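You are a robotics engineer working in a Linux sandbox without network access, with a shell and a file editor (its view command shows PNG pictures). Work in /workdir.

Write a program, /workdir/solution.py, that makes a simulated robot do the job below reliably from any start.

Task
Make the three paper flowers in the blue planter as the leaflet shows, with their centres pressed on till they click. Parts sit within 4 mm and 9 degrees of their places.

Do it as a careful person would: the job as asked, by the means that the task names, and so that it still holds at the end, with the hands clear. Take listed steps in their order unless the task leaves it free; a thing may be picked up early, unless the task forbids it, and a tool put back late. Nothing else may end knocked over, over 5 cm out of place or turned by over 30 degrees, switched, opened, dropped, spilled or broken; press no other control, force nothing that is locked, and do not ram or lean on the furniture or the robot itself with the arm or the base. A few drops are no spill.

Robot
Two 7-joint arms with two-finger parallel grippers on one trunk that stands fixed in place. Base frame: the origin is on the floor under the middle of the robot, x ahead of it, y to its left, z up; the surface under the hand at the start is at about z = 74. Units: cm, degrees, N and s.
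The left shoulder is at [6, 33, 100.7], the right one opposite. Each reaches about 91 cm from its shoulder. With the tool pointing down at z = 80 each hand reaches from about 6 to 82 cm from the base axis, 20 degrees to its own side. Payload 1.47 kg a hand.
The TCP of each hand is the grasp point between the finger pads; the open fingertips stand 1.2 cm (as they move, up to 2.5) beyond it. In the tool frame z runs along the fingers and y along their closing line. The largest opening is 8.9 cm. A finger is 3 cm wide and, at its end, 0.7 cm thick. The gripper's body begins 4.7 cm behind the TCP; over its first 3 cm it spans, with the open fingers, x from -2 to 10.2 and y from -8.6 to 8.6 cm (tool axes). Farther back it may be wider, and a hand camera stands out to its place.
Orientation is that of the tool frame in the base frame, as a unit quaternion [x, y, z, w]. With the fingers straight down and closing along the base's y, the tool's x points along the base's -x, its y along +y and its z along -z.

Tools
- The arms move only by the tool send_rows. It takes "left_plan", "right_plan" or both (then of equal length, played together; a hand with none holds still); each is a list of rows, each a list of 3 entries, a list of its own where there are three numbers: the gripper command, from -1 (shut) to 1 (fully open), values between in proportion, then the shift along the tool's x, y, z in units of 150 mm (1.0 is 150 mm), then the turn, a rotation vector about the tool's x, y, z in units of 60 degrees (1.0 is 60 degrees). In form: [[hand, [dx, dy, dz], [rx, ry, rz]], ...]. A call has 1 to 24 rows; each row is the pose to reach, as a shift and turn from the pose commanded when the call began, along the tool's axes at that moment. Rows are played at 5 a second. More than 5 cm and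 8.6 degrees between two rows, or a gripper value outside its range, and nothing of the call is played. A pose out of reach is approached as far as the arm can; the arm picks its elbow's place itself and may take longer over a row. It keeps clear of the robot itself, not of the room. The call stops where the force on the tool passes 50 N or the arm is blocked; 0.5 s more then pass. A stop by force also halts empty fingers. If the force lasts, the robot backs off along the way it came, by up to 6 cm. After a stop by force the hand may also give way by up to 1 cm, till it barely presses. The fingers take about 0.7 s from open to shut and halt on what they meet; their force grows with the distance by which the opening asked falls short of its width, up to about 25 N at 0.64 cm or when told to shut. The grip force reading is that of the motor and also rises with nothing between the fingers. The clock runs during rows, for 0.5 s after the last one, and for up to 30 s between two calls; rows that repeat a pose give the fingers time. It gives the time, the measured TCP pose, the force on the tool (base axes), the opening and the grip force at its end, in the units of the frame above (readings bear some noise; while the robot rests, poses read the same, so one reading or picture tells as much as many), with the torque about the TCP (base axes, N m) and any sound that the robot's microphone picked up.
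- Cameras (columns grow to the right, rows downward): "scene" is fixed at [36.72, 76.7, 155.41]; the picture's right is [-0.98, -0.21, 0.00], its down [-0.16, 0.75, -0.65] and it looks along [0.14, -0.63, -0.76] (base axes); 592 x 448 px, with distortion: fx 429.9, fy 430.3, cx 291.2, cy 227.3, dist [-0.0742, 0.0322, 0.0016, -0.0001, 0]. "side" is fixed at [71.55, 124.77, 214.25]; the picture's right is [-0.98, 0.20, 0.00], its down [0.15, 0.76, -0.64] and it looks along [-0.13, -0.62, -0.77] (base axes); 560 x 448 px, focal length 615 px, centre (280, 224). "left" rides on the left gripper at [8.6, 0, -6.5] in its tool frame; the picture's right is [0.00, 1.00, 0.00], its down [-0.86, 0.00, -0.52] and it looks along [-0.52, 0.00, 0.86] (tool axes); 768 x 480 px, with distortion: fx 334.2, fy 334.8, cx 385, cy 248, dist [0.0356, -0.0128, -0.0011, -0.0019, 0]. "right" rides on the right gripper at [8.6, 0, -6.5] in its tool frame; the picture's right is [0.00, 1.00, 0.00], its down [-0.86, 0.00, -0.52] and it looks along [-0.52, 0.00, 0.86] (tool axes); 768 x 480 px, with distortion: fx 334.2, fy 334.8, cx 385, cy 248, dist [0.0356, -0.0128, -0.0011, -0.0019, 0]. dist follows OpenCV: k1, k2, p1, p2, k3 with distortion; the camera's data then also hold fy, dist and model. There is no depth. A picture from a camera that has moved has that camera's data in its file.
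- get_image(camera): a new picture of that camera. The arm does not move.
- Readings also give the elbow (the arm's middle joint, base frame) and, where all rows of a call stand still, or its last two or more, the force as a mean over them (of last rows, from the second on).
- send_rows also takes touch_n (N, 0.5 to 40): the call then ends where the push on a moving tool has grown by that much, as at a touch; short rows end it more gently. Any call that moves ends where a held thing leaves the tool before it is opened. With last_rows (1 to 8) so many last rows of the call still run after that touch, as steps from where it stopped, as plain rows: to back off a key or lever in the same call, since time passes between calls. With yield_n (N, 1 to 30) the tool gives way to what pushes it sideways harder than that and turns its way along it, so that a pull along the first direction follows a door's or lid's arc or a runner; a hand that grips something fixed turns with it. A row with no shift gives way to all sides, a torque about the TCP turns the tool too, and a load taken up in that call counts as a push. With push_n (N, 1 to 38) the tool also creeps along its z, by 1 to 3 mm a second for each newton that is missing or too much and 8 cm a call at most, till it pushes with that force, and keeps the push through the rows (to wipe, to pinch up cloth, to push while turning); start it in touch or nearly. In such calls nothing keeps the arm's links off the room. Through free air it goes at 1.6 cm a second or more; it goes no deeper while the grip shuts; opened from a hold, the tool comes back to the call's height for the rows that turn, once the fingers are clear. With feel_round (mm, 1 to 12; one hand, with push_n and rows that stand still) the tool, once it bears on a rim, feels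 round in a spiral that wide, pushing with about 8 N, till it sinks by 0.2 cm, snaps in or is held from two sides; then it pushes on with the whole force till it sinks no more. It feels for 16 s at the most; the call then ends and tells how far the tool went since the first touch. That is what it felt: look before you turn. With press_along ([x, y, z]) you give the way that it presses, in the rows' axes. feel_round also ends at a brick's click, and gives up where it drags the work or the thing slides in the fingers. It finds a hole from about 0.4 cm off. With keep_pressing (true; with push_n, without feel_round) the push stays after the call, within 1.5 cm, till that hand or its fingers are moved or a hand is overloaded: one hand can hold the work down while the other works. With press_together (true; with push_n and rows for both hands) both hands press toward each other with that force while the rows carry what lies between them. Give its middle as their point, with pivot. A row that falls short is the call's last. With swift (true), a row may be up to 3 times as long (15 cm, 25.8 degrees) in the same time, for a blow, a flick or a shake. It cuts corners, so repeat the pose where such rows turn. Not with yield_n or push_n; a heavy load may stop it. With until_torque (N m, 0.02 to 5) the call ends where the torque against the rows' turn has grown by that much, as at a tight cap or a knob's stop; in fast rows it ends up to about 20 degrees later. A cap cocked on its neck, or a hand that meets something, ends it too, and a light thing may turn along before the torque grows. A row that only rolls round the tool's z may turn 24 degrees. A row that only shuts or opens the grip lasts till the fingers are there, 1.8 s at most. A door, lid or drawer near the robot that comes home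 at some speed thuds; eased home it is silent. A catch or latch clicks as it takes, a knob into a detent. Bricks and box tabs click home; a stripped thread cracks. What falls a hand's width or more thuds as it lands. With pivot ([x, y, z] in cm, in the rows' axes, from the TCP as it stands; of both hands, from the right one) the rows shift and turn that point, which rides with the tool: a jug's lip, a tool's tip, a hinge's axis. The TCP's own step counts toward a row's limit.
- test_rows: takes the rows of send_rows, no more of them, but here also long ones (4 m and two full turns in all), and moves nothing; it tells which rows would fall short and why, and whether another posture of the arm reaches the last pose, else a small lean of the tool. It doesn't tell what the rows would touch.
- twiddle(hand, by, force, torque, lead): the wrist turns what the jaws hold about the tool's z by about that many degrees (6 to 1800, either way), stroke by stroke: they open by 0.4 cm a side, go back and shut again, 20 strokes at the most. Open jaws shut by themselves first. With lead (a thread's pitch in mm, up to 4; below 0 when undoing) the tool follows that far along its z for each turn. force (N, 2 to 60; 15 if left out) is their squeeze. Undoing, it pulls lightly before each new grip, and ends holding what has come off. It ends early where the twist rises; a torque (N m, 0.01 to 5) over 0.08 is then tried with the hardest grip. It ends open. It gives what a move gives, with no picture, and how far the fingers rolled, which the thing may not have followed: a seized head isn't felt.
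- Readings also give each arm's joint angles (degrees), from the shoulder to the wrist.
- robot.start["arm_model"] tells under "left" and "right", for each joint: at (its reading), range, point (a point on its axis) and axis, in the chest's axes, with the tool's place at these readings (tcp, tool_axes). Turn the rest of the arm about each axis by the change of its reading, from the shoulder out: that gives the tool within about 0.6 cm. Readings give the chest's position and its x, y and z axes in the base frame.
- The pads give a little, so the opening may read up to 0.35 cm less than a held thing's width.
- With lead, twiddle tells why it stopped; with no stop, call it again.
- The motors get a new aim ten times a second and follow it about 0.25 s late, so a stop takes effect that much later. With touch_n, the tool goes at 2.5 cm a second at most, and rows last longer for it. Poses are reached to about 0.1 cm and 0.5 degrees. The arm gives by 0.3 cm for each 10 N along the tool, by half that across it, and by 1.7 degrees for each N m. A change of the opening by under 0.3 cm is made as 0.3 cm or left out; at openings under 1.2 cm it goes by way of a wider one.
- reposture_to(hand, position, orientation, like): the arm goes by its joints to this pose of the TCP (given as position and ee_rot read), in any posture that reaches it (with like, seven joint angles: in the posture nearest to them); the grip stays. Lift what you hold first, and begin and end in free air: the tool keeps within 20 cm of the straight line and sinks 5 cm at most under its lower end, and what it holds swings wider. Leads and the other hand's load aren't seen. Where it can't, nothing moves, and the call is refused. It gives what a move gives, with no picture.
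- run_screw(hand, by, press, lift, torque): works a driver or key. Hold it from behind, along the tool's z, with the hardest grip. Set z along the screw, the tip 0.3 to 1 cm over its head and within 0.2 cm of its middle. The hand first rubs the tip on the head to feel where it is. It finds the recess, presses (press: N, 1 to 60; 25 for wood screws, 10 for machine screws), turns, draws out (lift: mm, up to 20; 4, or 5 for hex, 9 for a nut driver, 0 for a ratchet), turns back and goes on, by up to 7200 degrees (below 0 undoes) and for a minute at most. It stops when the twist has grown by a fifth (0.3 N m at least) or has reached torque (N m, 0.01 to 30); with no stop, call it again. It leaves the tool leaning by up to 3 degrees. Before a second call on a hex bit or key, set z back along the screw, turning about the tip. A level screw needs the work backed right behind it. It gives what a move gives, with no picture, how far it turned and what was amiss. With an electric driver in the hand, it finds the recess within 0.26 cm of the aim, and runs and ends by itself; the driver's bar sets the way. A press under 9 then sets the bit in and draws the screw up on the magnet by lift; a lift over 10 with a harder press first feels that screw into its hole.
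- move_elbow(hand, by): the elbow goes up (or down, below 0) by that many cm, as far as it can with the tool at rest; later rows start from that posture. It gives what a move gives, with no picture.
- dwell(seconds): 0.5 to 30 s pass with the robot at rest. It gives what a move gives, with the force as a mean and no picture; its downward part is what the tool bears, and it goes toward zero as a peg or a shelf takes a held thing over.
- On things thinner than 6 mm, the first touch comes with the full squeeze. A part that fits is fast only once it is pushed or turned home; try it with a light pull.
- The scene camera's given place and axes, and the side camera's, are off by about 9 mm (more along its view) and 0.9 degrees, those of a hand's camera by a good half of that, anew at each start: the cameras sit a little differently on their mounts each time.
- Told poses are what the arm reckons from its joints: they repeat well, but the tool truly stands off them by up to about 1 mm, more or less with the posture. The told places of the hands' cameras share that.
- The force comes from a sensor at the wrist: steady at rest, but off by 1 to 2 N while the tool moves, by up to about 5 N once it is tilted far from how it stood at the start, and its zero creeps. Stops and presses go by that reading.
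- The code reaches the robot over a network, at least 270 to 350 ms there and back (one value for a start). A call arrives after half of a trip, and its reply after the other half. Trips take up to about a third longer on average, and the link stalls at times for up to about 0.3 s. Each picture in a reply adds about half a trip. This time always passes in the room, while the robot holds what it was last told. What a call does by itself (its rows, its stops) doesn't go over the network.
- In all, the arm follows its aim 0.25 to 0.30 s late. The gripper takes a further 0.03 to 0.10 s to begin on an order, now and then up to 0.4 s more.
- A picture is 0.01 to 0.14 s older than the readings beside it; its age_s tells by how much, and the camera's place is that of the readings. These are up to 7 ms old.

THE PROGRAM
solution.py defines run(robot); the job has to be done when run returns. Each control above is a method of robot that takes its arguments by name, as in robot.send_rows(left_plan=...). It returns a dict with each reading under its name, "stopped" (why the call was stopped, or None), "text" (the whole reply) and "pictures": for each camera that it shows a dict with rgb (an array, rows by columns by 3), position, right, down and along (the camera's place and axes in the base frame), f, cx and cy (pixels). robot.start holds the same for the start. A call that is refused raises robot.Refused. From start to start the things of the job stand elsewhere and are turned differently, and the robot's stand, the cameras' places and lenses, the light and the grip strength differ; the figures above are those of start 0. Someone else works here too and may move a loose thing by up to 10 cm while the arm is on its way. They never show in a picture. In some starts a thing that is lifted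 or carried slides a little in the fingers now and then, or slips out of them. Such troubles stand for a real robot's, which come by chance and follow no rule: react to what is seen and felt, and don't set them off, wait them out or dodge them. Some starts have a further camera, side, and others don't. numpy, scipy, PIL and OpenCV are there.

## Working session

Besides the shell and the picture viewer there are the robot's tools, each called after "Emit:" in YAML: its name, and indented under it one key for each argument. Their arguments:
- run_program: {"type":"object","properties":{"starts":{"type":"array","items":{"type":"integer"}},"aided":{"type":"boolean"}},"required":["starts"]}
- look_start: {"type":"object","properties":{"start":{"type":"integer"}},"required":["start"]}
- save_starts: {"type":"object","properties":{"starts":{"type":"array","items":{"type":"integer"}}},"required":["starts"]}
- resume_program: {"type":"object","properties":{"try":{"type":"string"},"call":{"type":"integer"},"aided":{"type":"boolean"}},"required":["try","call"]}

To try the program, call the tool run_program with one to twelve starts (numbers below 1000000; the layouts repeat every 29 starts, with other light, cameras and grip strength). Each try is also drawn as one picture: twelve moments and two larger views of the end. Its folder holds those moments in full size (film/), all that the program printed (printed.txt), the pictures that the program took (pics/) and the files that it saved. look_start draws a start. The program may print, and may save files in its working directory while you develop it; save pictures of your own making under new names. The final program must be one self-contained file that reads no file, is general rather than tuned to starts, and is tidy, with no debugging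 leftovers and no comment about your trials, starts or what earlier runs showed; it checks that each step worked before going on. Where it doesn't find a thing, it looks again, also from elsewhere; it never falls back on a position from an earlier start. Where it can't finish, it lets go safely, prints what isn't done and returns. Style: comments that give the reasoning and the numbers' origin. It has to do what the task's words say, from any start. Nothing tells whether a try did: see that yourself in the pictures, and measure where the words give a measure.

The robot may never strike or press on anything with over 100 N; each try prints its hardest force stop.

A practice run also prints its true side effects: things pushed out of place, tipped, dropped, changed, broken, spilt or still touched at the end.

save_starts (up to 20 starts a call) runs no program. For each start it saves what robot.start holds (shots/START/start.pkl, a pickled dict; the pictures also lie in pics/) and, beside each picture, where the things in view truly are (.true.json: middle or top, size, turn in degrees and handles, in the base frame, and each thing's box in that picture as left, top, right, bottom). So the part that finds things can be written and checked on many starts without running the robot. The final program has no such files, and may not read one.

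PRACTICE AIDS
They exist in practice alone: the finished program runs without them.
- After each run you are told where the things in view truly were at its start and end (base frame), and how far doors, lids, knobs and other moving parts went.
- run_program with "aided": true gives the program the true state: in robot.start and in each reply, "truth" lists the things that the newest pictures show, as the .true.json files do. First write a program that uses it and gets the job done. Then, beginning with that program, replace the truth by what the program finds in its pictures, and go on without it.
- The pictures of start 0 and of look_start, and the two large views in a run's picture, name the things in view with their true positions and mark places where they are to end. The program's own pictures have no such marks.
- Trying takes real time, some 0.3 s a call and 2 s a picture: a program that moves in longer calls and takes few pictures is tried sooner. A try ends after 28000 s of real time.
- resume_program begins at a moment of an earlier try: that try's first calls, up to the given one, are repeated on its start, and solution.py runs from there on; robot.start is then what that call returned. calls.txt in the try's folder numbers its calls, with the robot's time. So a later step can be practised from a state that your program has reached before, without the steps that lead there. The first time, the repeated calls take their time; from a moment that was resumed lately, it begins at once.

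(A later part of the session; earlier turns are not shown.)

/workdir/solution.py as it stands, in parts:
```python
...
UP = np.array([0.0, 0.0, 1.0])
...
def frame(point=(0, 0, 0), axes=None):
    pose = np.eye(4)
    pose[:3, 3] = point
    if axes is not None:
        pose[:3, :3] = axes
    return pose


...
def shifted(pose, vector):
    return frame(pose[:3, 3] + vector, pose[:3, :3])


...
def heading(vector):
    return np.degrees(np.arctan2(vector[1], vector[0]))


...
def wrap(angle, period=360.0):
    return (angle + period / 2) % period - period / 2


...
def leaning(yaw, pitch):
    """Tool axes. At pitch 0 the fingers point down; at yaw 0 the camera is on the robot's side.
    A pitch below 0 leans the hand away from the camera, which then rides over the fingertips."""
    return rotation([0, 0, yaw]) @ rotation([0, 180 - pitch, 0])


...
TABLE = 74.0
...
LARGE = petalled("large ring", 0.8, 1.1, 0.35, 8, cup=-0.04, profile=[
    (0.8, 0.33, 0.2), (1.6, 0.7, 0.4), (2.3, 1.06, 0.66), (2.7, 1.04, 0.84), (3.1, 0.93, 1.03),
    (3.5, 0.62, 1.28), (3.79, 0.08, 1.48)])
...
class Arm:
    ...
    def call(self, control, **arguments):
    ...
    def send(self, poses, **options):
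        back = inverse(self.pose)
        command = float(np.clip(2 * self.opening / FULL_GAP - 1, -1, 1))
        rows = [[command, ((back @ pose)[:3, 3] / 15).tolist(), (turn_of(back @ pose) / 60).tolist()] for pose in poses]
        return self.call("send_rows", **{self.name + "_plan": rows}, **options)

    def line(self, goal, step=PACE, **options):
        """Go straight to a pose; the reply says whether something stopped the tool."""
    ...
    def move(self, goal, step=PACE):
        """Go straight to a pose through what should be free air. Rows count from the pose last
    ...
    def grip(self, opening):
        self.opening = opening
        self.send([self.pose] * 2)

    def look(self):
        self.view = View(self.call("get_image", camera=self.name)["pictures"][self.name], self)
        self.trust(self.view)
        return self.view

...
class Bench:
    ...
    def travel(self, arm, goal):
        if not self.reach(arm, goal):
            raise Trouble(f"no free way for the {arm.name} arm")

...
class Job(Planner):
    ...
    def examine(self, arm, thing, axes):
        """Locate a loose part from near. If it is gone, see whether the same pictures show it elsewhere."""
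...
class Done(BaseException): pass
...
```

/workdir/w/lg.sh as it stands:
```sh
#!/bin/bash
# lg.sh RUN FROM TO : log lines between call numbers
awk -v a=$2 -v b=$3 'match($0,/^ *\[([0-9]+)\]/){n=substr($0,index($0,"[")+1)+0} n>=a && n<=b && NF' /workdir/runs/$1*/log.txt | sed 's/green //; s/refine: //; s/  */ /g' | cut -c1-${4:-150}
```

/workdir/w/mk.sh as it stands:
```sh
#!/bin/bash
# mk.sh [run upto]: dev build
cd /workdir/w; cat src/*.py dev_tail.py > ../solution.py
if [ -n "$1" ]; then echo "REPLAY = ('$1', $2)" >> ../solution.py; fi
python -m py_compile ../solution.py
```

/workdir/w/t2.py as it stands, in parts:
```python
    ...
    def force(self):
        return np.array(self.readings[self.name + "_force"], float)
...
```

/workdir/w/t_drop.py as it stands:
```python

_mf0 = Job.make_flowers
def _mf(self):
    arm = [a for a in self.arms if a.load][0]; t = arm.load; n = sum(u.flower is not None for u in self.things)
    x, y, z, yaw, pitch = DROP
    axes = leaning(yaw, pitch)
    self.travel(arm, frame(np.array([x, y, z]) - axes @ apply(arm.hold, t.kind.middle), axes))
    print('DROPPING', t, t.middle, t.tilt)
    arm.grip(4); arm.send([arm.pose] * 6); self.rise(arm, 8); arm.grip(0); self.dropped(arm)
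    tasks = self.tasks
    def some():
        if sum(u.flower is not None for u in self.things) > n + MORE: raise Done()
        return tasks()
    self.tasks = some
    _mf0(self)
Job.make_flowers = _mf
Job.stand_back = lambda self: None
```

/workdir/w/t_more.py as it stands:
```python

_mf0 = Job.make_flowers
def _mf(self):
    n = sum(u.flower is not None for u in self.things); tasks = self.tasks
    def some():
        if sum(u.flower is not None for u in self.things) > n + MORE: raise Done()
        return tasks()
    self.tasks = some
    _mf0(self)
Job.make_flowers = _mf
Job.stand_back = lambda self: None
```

Emit:
resume_program:
  try: "039_start17"
  call: 331
  aided: true

```text
start 17: the program ran to its end; ended at 985 s after 195 calls; force stops 0; side effects: none; picture: runs/046_start17/film.png
truly, at the start (base frame, cm): flower planter middle [50.3, 3.1, 76.3], turned -94.0 degrees; short stem middle [49.9, 23.5, 81.6], turned 90.0 degrees; leaf pair middle [55.6, -32.0, 75.5], turned 176.0 degrees; large petal ring middle [37.3, 25.6, 74.7], turned 13.0 degrees; small petal ring middle [54.6, -22.7, 75.4], turned -103.0 degrees; tall stem middle [71.1, 23.5, 83.6], turned 90.0 degrees; leaf pair middle [67.1, -49.6, 74.7], turned -10.0 degrees; large petal ring middle [71.1, 34.5, 75.5], turned 90.0 degrees; small petal ring middle [39.9, -28.1, 74.6], turned 28.0 degrees; short stem middle [60.5, 23.5, 81.6], turned 90.0 degrees; leaf pair middle [78.7, -32.1, 74.7], turned -114.0 degrees; large petal ring middle [61.3, 30.7, 75.5], turned -174.0 degrees; small petal ring middle [67.9, -21.5, 75.4], turned -152.0 degrees; flower centre middle [61.7, 0.8, 74.8], turned -80.0 degrees; flower centre middle [61.9, -5.6, 74.8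], turned -156.0 degrees; flower centre middle [66.8, 12.1, 74.8], turned -156.0 degrees
truly, at the end (base frame, cm): flower planter middle [50.3, 3.1, 76.3], turned -94.0 degrees; short stem middle [49.7, -5.7, 82.0], turned 54.0 degrees; leaf pair middle [49.6, -5.7, 81.2], turned -62.0 degrees; large petal ring middle [40.4, -2.3, 74.7], turned 150.0 degrees; small petal ring middle [54.6, -22.7, 75.4], turned -103.0 degrees; tall stem middle [50.3, 3.1, 84.0], turned 36.0 degrees; leaf pair middle [50.8, 11.8, 81.2], turned 123.0 degrees; large petal ring middle [71.1, 34.5, 75.5], turned 90.0 degrees; small petal ring middle [39.9, -28.1, 74.6], turned 28.0 degrees; short stem middle [50.9, 11.8, 82.0], turned 77.0 degrees; leaf pair middle [50.3, 3.1, 81.2], turned -60.0 degrees; large petal ring middle [61.3, 30.7, 75.5], turned -174.0 degrees; small petal ring middle [67.9, -21.5, 75.4], turned -152.0 degrees; flower centre middle [61.7, 0.8, 74.8], turned -80.0 degrees; flower centre middle [61.9, -5.6, 74.8], turned -156.0 degrees; flower centre middle [66.8, 12.1, 74.8], turned -156.0 degrees
he h
The pink large ring slipped from the fingers.
The pink large ring slipped from the fingers.
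Trying again: the hand is empty.
Trying again: the left arm was stopped: stopped in row 3 (left hand): the h
The pink large ring slipped from the fingers.
Trying again: the left arm was stopped: stopped in row 3 (left hand): the h
The pink large ring slipped from the fingers.
cut short
calls 526 cpu 19
```

```bash
cd /workdir/w; ./lg.sh 046_start17 0 999 150 | uniq | head -30
```

```text
[331] choose: pink large ring [40. -2.] cost 41.3 left (210, -45) False
[336] 2v pink large ring [40.2 -1.7 75.4] y14 t180 mf 0.00 | err [ 0.1 0.1 -0.05] yaw -0 tilt 180
[336] choose: pink large ring [40. -2.] cost 41.4 left (210, -45) False
[338] 1v pink large ring [40.18 -1.75 75.41] y14 t179 mf 0.00 | err [ 0.08 0.05 -0.04] yaw -0 tilt 180
 [344] STOP send_rows stopped in row 2 (left hand): the held thing left the tool; the commanded pose is now the measured one
[344] take: gap 6.0 above plan 0.45 F [-0.5 0.2 2.8]
The pink large ring slipped from the fingers.
Trying again: the hand is empty.
[350] 2v FAILED pink large ring [49.6 -5.81 85.7 ] y86 t0 mf 0.83 | err [ 9.4 -3.91 11.75] yaw -19 tilt 180
[350] 2v FAILED pink large ring [49.6 -5.81 85.7 ] y101 t0 mf 0.81 | err [ 9.4 -3.91 11.75] yaw -4 tilt 180
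[350] 2v FAILED pink large ring [49.6 -5.81 85.7 ] y116 t0 mf 0.84 | err [ 9.4 -3.91 11.75] yaw 11 tilt 180
[350] fell_home: False
[362] 2v pink large ring [40.17 -1.82 75.55] y15 t180 mf 0.01 | err [-0.03 0.08 0.1 ] yaw 0 tilt 180
[362] make_out: True pink large ring [40.17 -1.82 75.55] y15 t180 mf 0.01 | err [-0.03 0.08 0.1 ] yaw 0 tilt 180
[362] choose: pink large ring [40. -2.] cost 41.3 left (180, -45) False
[367] 2v pink large ring [40.27 -1.85 75.45] y15 t180 mf 0.00 | err [ 0.07 0.05 -0. ] yaw 0 tilt 180
[367] choose: pink large ring [40. -2.] cost 41.4 left (180, -45) False
[369] 1v pink large ring [40.26 -1.88 75.45] y15 t179 mf 0.00 | err [0.06 0.02 0. ] yaw 0 tilt 180
[374] take: gap 6.48 above plan 0.16 F [-0.4 1. 3.1]
 [375] STOP send_rows stopped in row 3 (left hand): the held thing left the tool; the commanded pose is now the measured one
Trying again: the left arm was stopped: stopped in row 3 (left hand): the held thing left the tool; the commanded pose is now the measured one.
The pink large ring slipped from the fingers.
[380] 2v FAILED pink large ring [49.6 -5.81 85.7 ] y86 t0 mf 0.82 | err [ 9.3 -3.71 11.75] yaw -18 tilt 180
[380] 2v FAILED pink large ring [49.6 -5.81 85.7 ] y101 t0 mf 0.80 | err [ 9.3 -3.71 11.75] yaw -3 tilt 180
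[380] 2v FAILED pink large ring [49.6 -5.81 85.7 ] y116 t0 mf 0.82 | err [ 9.3 -3.71 11.75] yaw 12 tilt 180
[380] fell_home: False
[392] 2v pink large ring [40.21 -2.07 75.48] y14 t180 mf 0.01 | err [-0.09 0.03 0.03] yaw 0 tilt 180
[392] make_out: True pink large ring [40.21 -2.07 75.48] y14 t180 mf 0.01 | err [-0.09 0.03 0.03] yaw 0 tilt 180
[392] choose: pink large ring [40. -2.] cost 41.4 left (210, -45) False
[397] 2v pink large ring [40.35 -2.06 75.46] y14 t180 mf 0.00 | err [0.05 0.04 0.01] yaw -0 tilt 180
```

```bash
cd /workdir/w; cat > t_x.py <<'E'

def _mf(self):
    t = [u for u in self.things if u.kind is LARGE and u.tilt > 135][0]; arm = self.arms[1]
    for inner, off, need in ((3.0, 0, 4), (2.85, 0, 4), (2.7, 0, 4), (3.0, 5, 4), (3.0, 0, 99)):
        arm.grip(2.7); y0 = 149
        self.examine(arm, t, leaning(y0, 0))
        yaw = y0 + wrap(heading(t.pose[:, 0]) - y0, 45); axes = leaning(yaw, 0)
        pose = frame(t.middle * [1, 1, 0] + UP * TABLE - axes @ (-1.5 - inner, 0, 2.5), leaning(yaw + off, 0))
        self.travel(arm, shifted(pose, 4 * UP)); arm.look(); arm.line(shifted(pose, 1.3 * UP), 0.3, touch_n=2)
        arm.line(shifted(pose, -0.6 * UP), 0.1, touch_n=2); s = 'touch %.2f' % (arm.pose - pose)[2, 3]
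        arm.move(shifted(arm.pose, 0.15 * UP))
        for o in (2.1, 1.8, 1.5, 1.2) if need < 50 else (0,):
            arm.grip(o); s += f" {o}:{arm.gap}/{arm.squeeze}/{arm.force[2]}"
            if arm.squeeze > need: break
        print(inner, off, s)
        r = arm.line(shifted(arm.pose, 3 * UP), 0.4); r = arm.send([arm.pose] * 24); r = arm.send([arm.pose] * 24)
        print('   lifted', arm.gap, arm.squeeze, [(u['centre'], u['tilt']) for u in arm.call('get_image', camera='scene')['truth'] if u['name'] == 'large petal ring' and u['centre'][1] < 15])
        arm.line(shifted(pose, 0.2 * UP), 0.3, touch_n=2); arm.grip(2.7); arm.move(shifted(arm.pose, 6 * UP))
    raise Done()
Job.make_flowers = _mf
Job.stand_back = lambda self: None
E
./mk.sh 039_start17 331; cat t_x.py >> ../solution.py
```

```text
(no output)
```

Emit:
resume_program:
  try: "039_start17"
  call: 331
  aided: true

```text
start 17: the program ran to its end; ended at 878 s after 119 calls; force stops 0; side effects: none; picture: runs/047_start17/film.png
truly, at the start (base frame, cm): flower planter middle [50.3, 3.1, 76.3], turned -94.0 degrees; short stem middle [49.9, 23.5, 81.6], turned 90.0 degrees; leaf pair middle [55.6, -32.0, 75.5], turned 176.0 degrees; large petal ring middle [37.3, 25.6, 74.7], turned 13.0 degrees; small petal ring middle [54.6, -22.7, 75.4], turned -103.0 degrees; tall stem middle [71.1, 23.5, 83.6], turned 90.0 degrees; leaf pair middle [67.1, -49.6, 74.7], turned -10.0 degrees; large petal ring middle [71.1, 34.5, 75.5], turned 90.0 degrees; small petal ring middle [39.9, -28.1, 74.6], turned 28.0 degrees; short stem middle [60.5, 23.5, 81.6], turned 90.0 degrees; leaf pair middle [78.7, -32.1, 74.7], turned -114.0 degrees; large petal ring middle [61.3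, 30.7, 75.5], turned -174.0 degrees; small petal ring middle [67.9, -21.5, 75.4], turned -152.0 degrees; flower centre middle [61.7, 0.8, 74.8], turned -80.0 degrees; flower centre middle [61.9, -5.6, 74.8], turned -156.0 degrees; flower centre middle [66.8, 12.1, 74.8], turned -156.0 degrees
truly, at the end (base frame, cm): 
cut short
calls 450 cpu 5
```

```bash
cd /workdir/w; cat ../runs/047_start17/log.txt | grep -v refine | cut -c1-130
```

```text
3.0 0 touch 0.10 2.1:2.04/0.0/0.1 1.8:1.77/0.2/-0.2 1.5:1.48/0.0/-0.3 1.2:1.16/0.0/0.1
   lifted 1.16 0.0 []
2.85 0 touch -0.01 2.1:2.07/0.0/-0.2 1.8:1.77/0.0/-0.2 1.5:1.48/0.0/-0.3 1.2:1.16/0.1/-0.4
   lifted 1.16 0.1 [([39.0, -1.2, 74.7], 180)]
2.7 0 touch 0.52 2.1:2.07/0.1/-0.3 1.8:1.77/0.0/-0.2 1.5:1.48/0.0/0.1 1.2:1.04/0.1/0.0
   lifted 1.04 0.1 [([38.9, -1.2, 74.7], 180)]
3.0 5 touch 1.42 2.1:2.12/0.1/-0.4 1.8:1.84/0.2/-0.4 1.5:1.51/0.0/-0.3 1.2:1.24/0.1/-0.2
   lifted 1.24 0.2 []
3.0 0 touch -0.06 0:0.0/20.3/0.0
   lifted 0.0 20.7 []
cut short
calls 450 cpu 5
```

```bash
cd /workdir/w; wc -l src/*; ls; cat mk.sh tm.sh td.sh
```

```text
   116 src/a_base.py
   142 src/b_parts.py
   295 src/c_vision.py
   168 src/d_arm.py
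   169 src/e_motion.py
   384 src/f_bench.py
   257 src/g_grasp.py
   443 src/h_job.py
  1974 total
a.png
cal1.py
calib3.py
cen.py
cen2.py
cen3.py
col.png
col1.py
col2.pkl
col2.py
col3.py
d1.py
d2.py
dead.py
dev_head.py
dev_tail.py
dv.py
e1.py
e2.py
e3.py
e4.py
e5.py
e6.py
e7.py
ed.py
lg.sh
m0.png
m1.png
mk.sh
montage.py
noise.py
pecks.py
rect.py
room_013_start0.png
room_013_start11.png
room_013_start4.png
rp.py
score.py
src
src_bak1
src_bak2
src_bak3
src_bak4
src_bak5
t1.py
t2.py
t3.py
t4.py
t5.py
t6.py
t7.py
t_cap.py
t_drop.py
t_flip.py
t_ik.py
t_more.py
t_shape.py
t_shape2.py
t_x.py
td.sh
tm.sh
top.png
tr.sh
truth.py
v1.py
x1.py
x2.py
x_survey.py
xlib.py
#!/bin/bash
# mk.sh [run upto]: dev build
cd /workdir/w; cat src/*.py dev_tail.py > ../solution.py
if [ -n "$1" ]; then echo "REPLAY = ('$1', $2)" >> ../solution.py; fi
python -m py_compile ../solution.py
#!/bin/bash
# tm.sh RUN N [MORE] : resume build that stops after MORE+1 further parts
cd /workdir/w; ./mk.sh $1 $2; echo "MORE = ${3:-0}" >> ../solution.py; cat t_more.py >> ../solution.py
#!/bin/bash
# td.sh RUN N "x,y,z,yaw,pitch"
cd /workdir/w; ./mk.sh $1 $2; echo "DROP = ($3); MORE = ${4:-0}" >> ../solution.py; cat t_drop.py >> ../solution.py
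```

```bash
cd /workdir/w; cat src/a_base.py src/b_parts.py
```

```text
"""Make three paper flowers in the blue planter.

The hand cameras are calibrated on the planter's holes. Parts are found by colour and
located by fitting their outlines to several pictures. Each is taken by its hub with the
corners of the finger pads, the hand leaning so that its camera looks down the hub, and is
lowered on to its stem by sight and touch. Every step is checked before the next.

Units are cm, degrees and N. A pose is a 4x4 matrix in the base frame.
"""
import collections
import copy
import functools
import itertools

import cv2
import numpy as np
from scipy import ndimage
from scipy.optimize import least_squares
from scipy.spatial.transform import Rotation


class Trouble(Exception):
    """A step went wrong, or cannot be done from the present state."""


# ---------------------------------------------------------------- geometry

UP = np.array([0.0, 0.0, 1.0])
norm = np.linalg.norm


def rotation(vector):
    return cv2.Rodrigues(np.radians(np.asarray(vector, float)))[0]


def turn_of(matrix):
    return np.degrees(Rotation.from_matrix(matrix[:3, :3]).as_rotvec())


def frame(point=(0, 0, 0), axes=None):
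    pose = np.eye(4)
    pose[:3, 3] = point
    if axes is not None:
        pose[:3, :3] = axes
    return pose


def rigid(pose):
    """The pose with its axes made square again, so that rounding errors cannot grow."""
    return frame(pose[:3, 3], Rotation.from_matrix(pose[:3, :3]).as_matrix())


def inverse(pose):
    return frame(-pose[:3, 3] @ pose[:3, :3], pose[:3, :3].T)


def apply(pose, points):
    return np.asarray(points, float) @ pose[:3, :3].T + pose[:3, 3]


def shifted(pose, vector):
    return frame(pose[:3, 3] + vector, pose[:3, :3])


def spin(angle):
    return frame(axes=rotation(UP * angle))


def heading(vector):
    return np.degrees(np.arctan2(vector[1], vector[0]))


def angle_between(a, b):
    return np.degrees(np.arctan2(norm(np.cross(a, b)), np.dot(a, b)))


def wrap(angle, period=360.0):
    return (angle + period / 2) % period - period / 2


def tipped(axis):
    """The shortest rotation that takes z to this axis."""
    about = np.cross(UP, axis)
    about = about / norm(about) if norm(about) > 1e-6 else np.array([1.0, 0, 0])
    return rotation(about * angle_between(UP, axis))


def leaning(yaw, pitch):
    """Tool axes. At pitch 0 the fingers point down; at yaw 0 the camera is on the robot's side.
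    A pitch below 0 leans the hand away from the camera, which then rides over the fingertips."""
    return rotation([0, 0, yaw]) @ rotation([0, 180 - pitch, 0])


def between(start, end, part):
    turn = turn_of(inverse(start) @ end)
    return frame(start[:3, 3] * (1 - part) + end[:3, 3] * part, start[:3, :3] @ rotation(turn * part))


def circle(radius, z, count=20):
    angles = np.arange(count) * 2 * np.pi / count
    return np.column_stack([radius * np.cos(angles), radius * np.sin(angles), np.full(count, z)])


def lathe(*profile):
    """Points of a round solid, from (radius, height) pairs."""
    return np.vstack([circle(radius, z) for radius, z in profile])


def grid(*ranges):
    return np.stack(np.meshgrid(*ranges, indexing="ij"), -1)


def corners(low, high):
    return grid(*zip(low, high)).reshape(-1, 3).astype(float)


# ---------------------------------------------------------------- the things of the job

TABLE = 74.0
BOARD = 0.8                      # thickness of the boards that some parts lie on
PLANTER_SIZE = (24.0, 5.4, 4.7)
HOLES = (-8.8, 8.8, 0.0)         # along the planter; the ends first, as the tall flower overhangs them
HOLE_DEPTH = 3.5
SOCKET_HEIGHT = 2.8              # the stems wait in wooden sockets
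COLLAR = 5.25                    # a stem's foot to the top of its collar
TIP = 3.1                        # length of the thin wooden tip over the green shaft


class Kind:
    """A shape, as measured in calibrated close-ups. Its frame is at its foot, z along its axis.
    The outlines are convex solids and thin sheets; folds is its symmetry, 0 if it is round."""

    def __init__(self, name, solids, sheets=(), radius=0.0, bore=0.0, folds=0):
        self.name, self.radius, self.bore, self.folds = name, radius, bore, folds
        outlines = list(solids) + list(sheets)
        self.points = np.vstack(outlines)
        self.cuts = np.cumsum([len(outline) for outline in outlines])[:-1]
        self.solids = len(solids)
        self.height = max(solid[:, 2].max() for solid in solids)
        self.span = norm(self.points[:, :2], axis=1).max()
        self.middle = np.array([0, 0, (self.points[:, 2].min() + self.height) / 2])
        self.cloud = np.vstack([solid[::4] for solid in solids] + [sheet[::3] for sheet in sheets])
        self.marks = self.cloud                 # the points that a picture of it should show
        self.core = None                        # a piece that is left out when it is compared with a picture
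        self.blank, self.blank_side = None, 0   # a piece of another colour, seen from above (1) or below (-1)

    def above(self, depth):
        """What shows of this shape when it stands so deep in a hole."""
        shape = copy.copy(self)
        shape.points = np.maximum(self.points, [-np.inf, -np.inf, depth])
        return shape


def petalled(name, radius, height, bore, folds, profile, cup):
    """A hub with petals. A petal's profile lists radius, half width and height; its sides curl up."""
    r, half, z = np.array(profile).T
    side = np.column_stack([r, half, z + cup * half ** 2])
    petal = np.vstack([side, side[::-1] * [1, -1, 1]])
    petals = [apply(spin(360 * i / folds), petal) for i in range(folds)]
    kind = Kind(name, [lathe((radius, 0), (radius, height))], petals, radius, bore, folds)
    kind.core = Kind("hub", [lathe((radius - 0.1, 0.2), (radius - 0.1, height))])   # bore, peg and shaded side
    kind.marks = kind.cloud[norm(kind.cloud[:, :2], axis=1) > kind.span / 2]
    return kind


def stem_kind(name, length):
    """Only the green of a stem is drawn, as its tip has the colour of the table."""
    shaft = lathe((0.52, 0), (0.52, length - TIP))
    collar = lathe((0.52, COLLAR - 0.65), (0.9, COLLAR - 0.2), (0.9, COLLAR))
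    kind = Kind(name, [shaft, collar], radius=0.52)
    kind.height = length
    kind.blank, kind.blank_side = Kind("tip", [lathe((0.29, length - TIP), (0.29, length))]), 1
    kind.cloud = np.vstack([circle(0.3 if z > length - TIP else 0.52, z, 4) for z in np.arange(length, 0, -1.1)]
                           + [circle(0.9, COLLAR, 6)])
    kind.marks = lathe((0.7, length - TIP), (0.7, length - TIP - 2.5))
    return kind


def planter_kind():
    length, width, height = PLANTER_SIZE
    kind = Kind("planter", [corners((-length / 2, -width / 2, 0), (length / 2, width / 2, height))], folds=2)
    kind.cloud = grid(np.linspace(-length / 2, length / 2, 21), [-width / 2, 0, width / 2],
                      np.linspace(1, height, 4)).reshape(-1, 3)
    return kind


PLANTER = planter_kind()
HOLE = Kind("hole", [circle(0.9, 0)])
SOCKET = Kind("socket", [lathe((1.6, 0), (1.6, SOCKET_HEIGHT))])
SHORT, TALL = stem_kind("short stem", 13.6), stem_kind("tall stem", 17.6)
LEAF = petalled("leaf pair", 0.92, 1.33, 0.62, 2, cup=-0.03, profile=[
    (0.9, 0.3, 0.2), (1.2, 0.55, 0.24), (1.6, 0.87, 0.36), (2.0, 1.06, 0.5), (2.4, 1.12, 0.64),
    (3.0, 0.92, 0.88), (3.5, 0.5, 1.13), (3.97, 0.01, 1.38)])
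LARGE = petalled("large ring", 0.8, 1.1, 0.35, 8, cup=-0.04, profile=[
    (0.8, 0.33, 0.2), (1.6, 0.7, 0.4), (2.3, 1.06, 0.66), (2.7, 1.04, 0.84), (3.1, 0.93, 1.03),
    (3.5, 0.62, 1.28), (3.79, 0.08, 1.48)])
SMALL = petalled("small ring", 0.8, 1.3, 0.35, 6, cup=-0.04, profile=[
    (0.8, 0.2, 0.12), (1.2, 0.5, 0.27), (1.6, 0.78, 0.47), (1.97, 0.89, 0.7), (2.27, 0.79, 0.88),
    (2.53, 0.49, 1.06), (2.67, 0.05, 1.2)])
CENTRE = Kind("centre", [lathe((1.04, 0), (1.04, 1.03), (0.72, 1.55))], radius=1.04, bore=0.33)
CENTRE.blank, CENTRE.blank_side = Kind("bore", [circle(CENTRE.bore, 0)]), -1
STEMS = (SHORT, TALL)


class Thing:
    def __init__(self, kind, colour, pose):
        self.kind, self.colour, self.pose = kind, colour, pose
        self.flower = None    # the hole of the planter that it is mounted over
        self.sunk = 0.0       # how much of its height is out of sight
        self.failed = []      # the tool axes with which it could not be taken
        self.misfit = 1.0     # how badly its last fit agreed with the pictures
        self.clicked = False  # whether it has been heard to snap on
        self.capsized = False  # whether it is a ring found upside down, which shows no hub to hold it by

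    def __str__(self):
        return f"{self.colour} {self.kind.name}"

    @property
    def shape(self):
        return self.kind.above(self.sunk) if self.sunk else self.kind

    @property
    def width(self):
        """Its size between the fingers: across the hub, or else from notch to notch between its petals."""
        return 2 * self.kind.span - 1.4 if self.capsized else 2 * self.kind.radius

    @property
    def top(self):
        return apply(self.pose, self.kind.points)[:, 2].max()

    @property
    def middle(self):
        return apply(self.pose, self.kind.middle)

    @property
    def cloud(self):
        return apply(self.pose, self.kind.cloud)

    @property
    def tilt(self):
        return angle_between(self.pose[:3, 2], UP)


def fingertip(gap):
    """How far the fingertips stand beyond the TCP. Each finger swings on 5.5 cm links."""
    return np.sqrt(5.5 ** 2 - (gap / 2 - 0.9) ** 2) - 3.0


def finger_boxes(gap):
    """The finger on the +y side as boxes in the tool frame: pad, back plate, and links."""
    tip, y = fingertip(gap), gap / 2
    return [((-1.5, y, tip - 3.9), (1.5, y + 0.7, tip)),
            ((-0.9, y, tip - 3.9), (0.9, y + 1.4, tip - 0.9)),
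            ((-1.5, y, tip - 5.3), (1.5, y + 2.2, tip - 3.6)),
            ((-1.5, y, tip - 6.5), (1.5, y + 3.6, tip - 4.9)),
            ((-1.5, 0, -9.0), (1.5, max(6.3, y + 4.2), tip - 6.0))]
```

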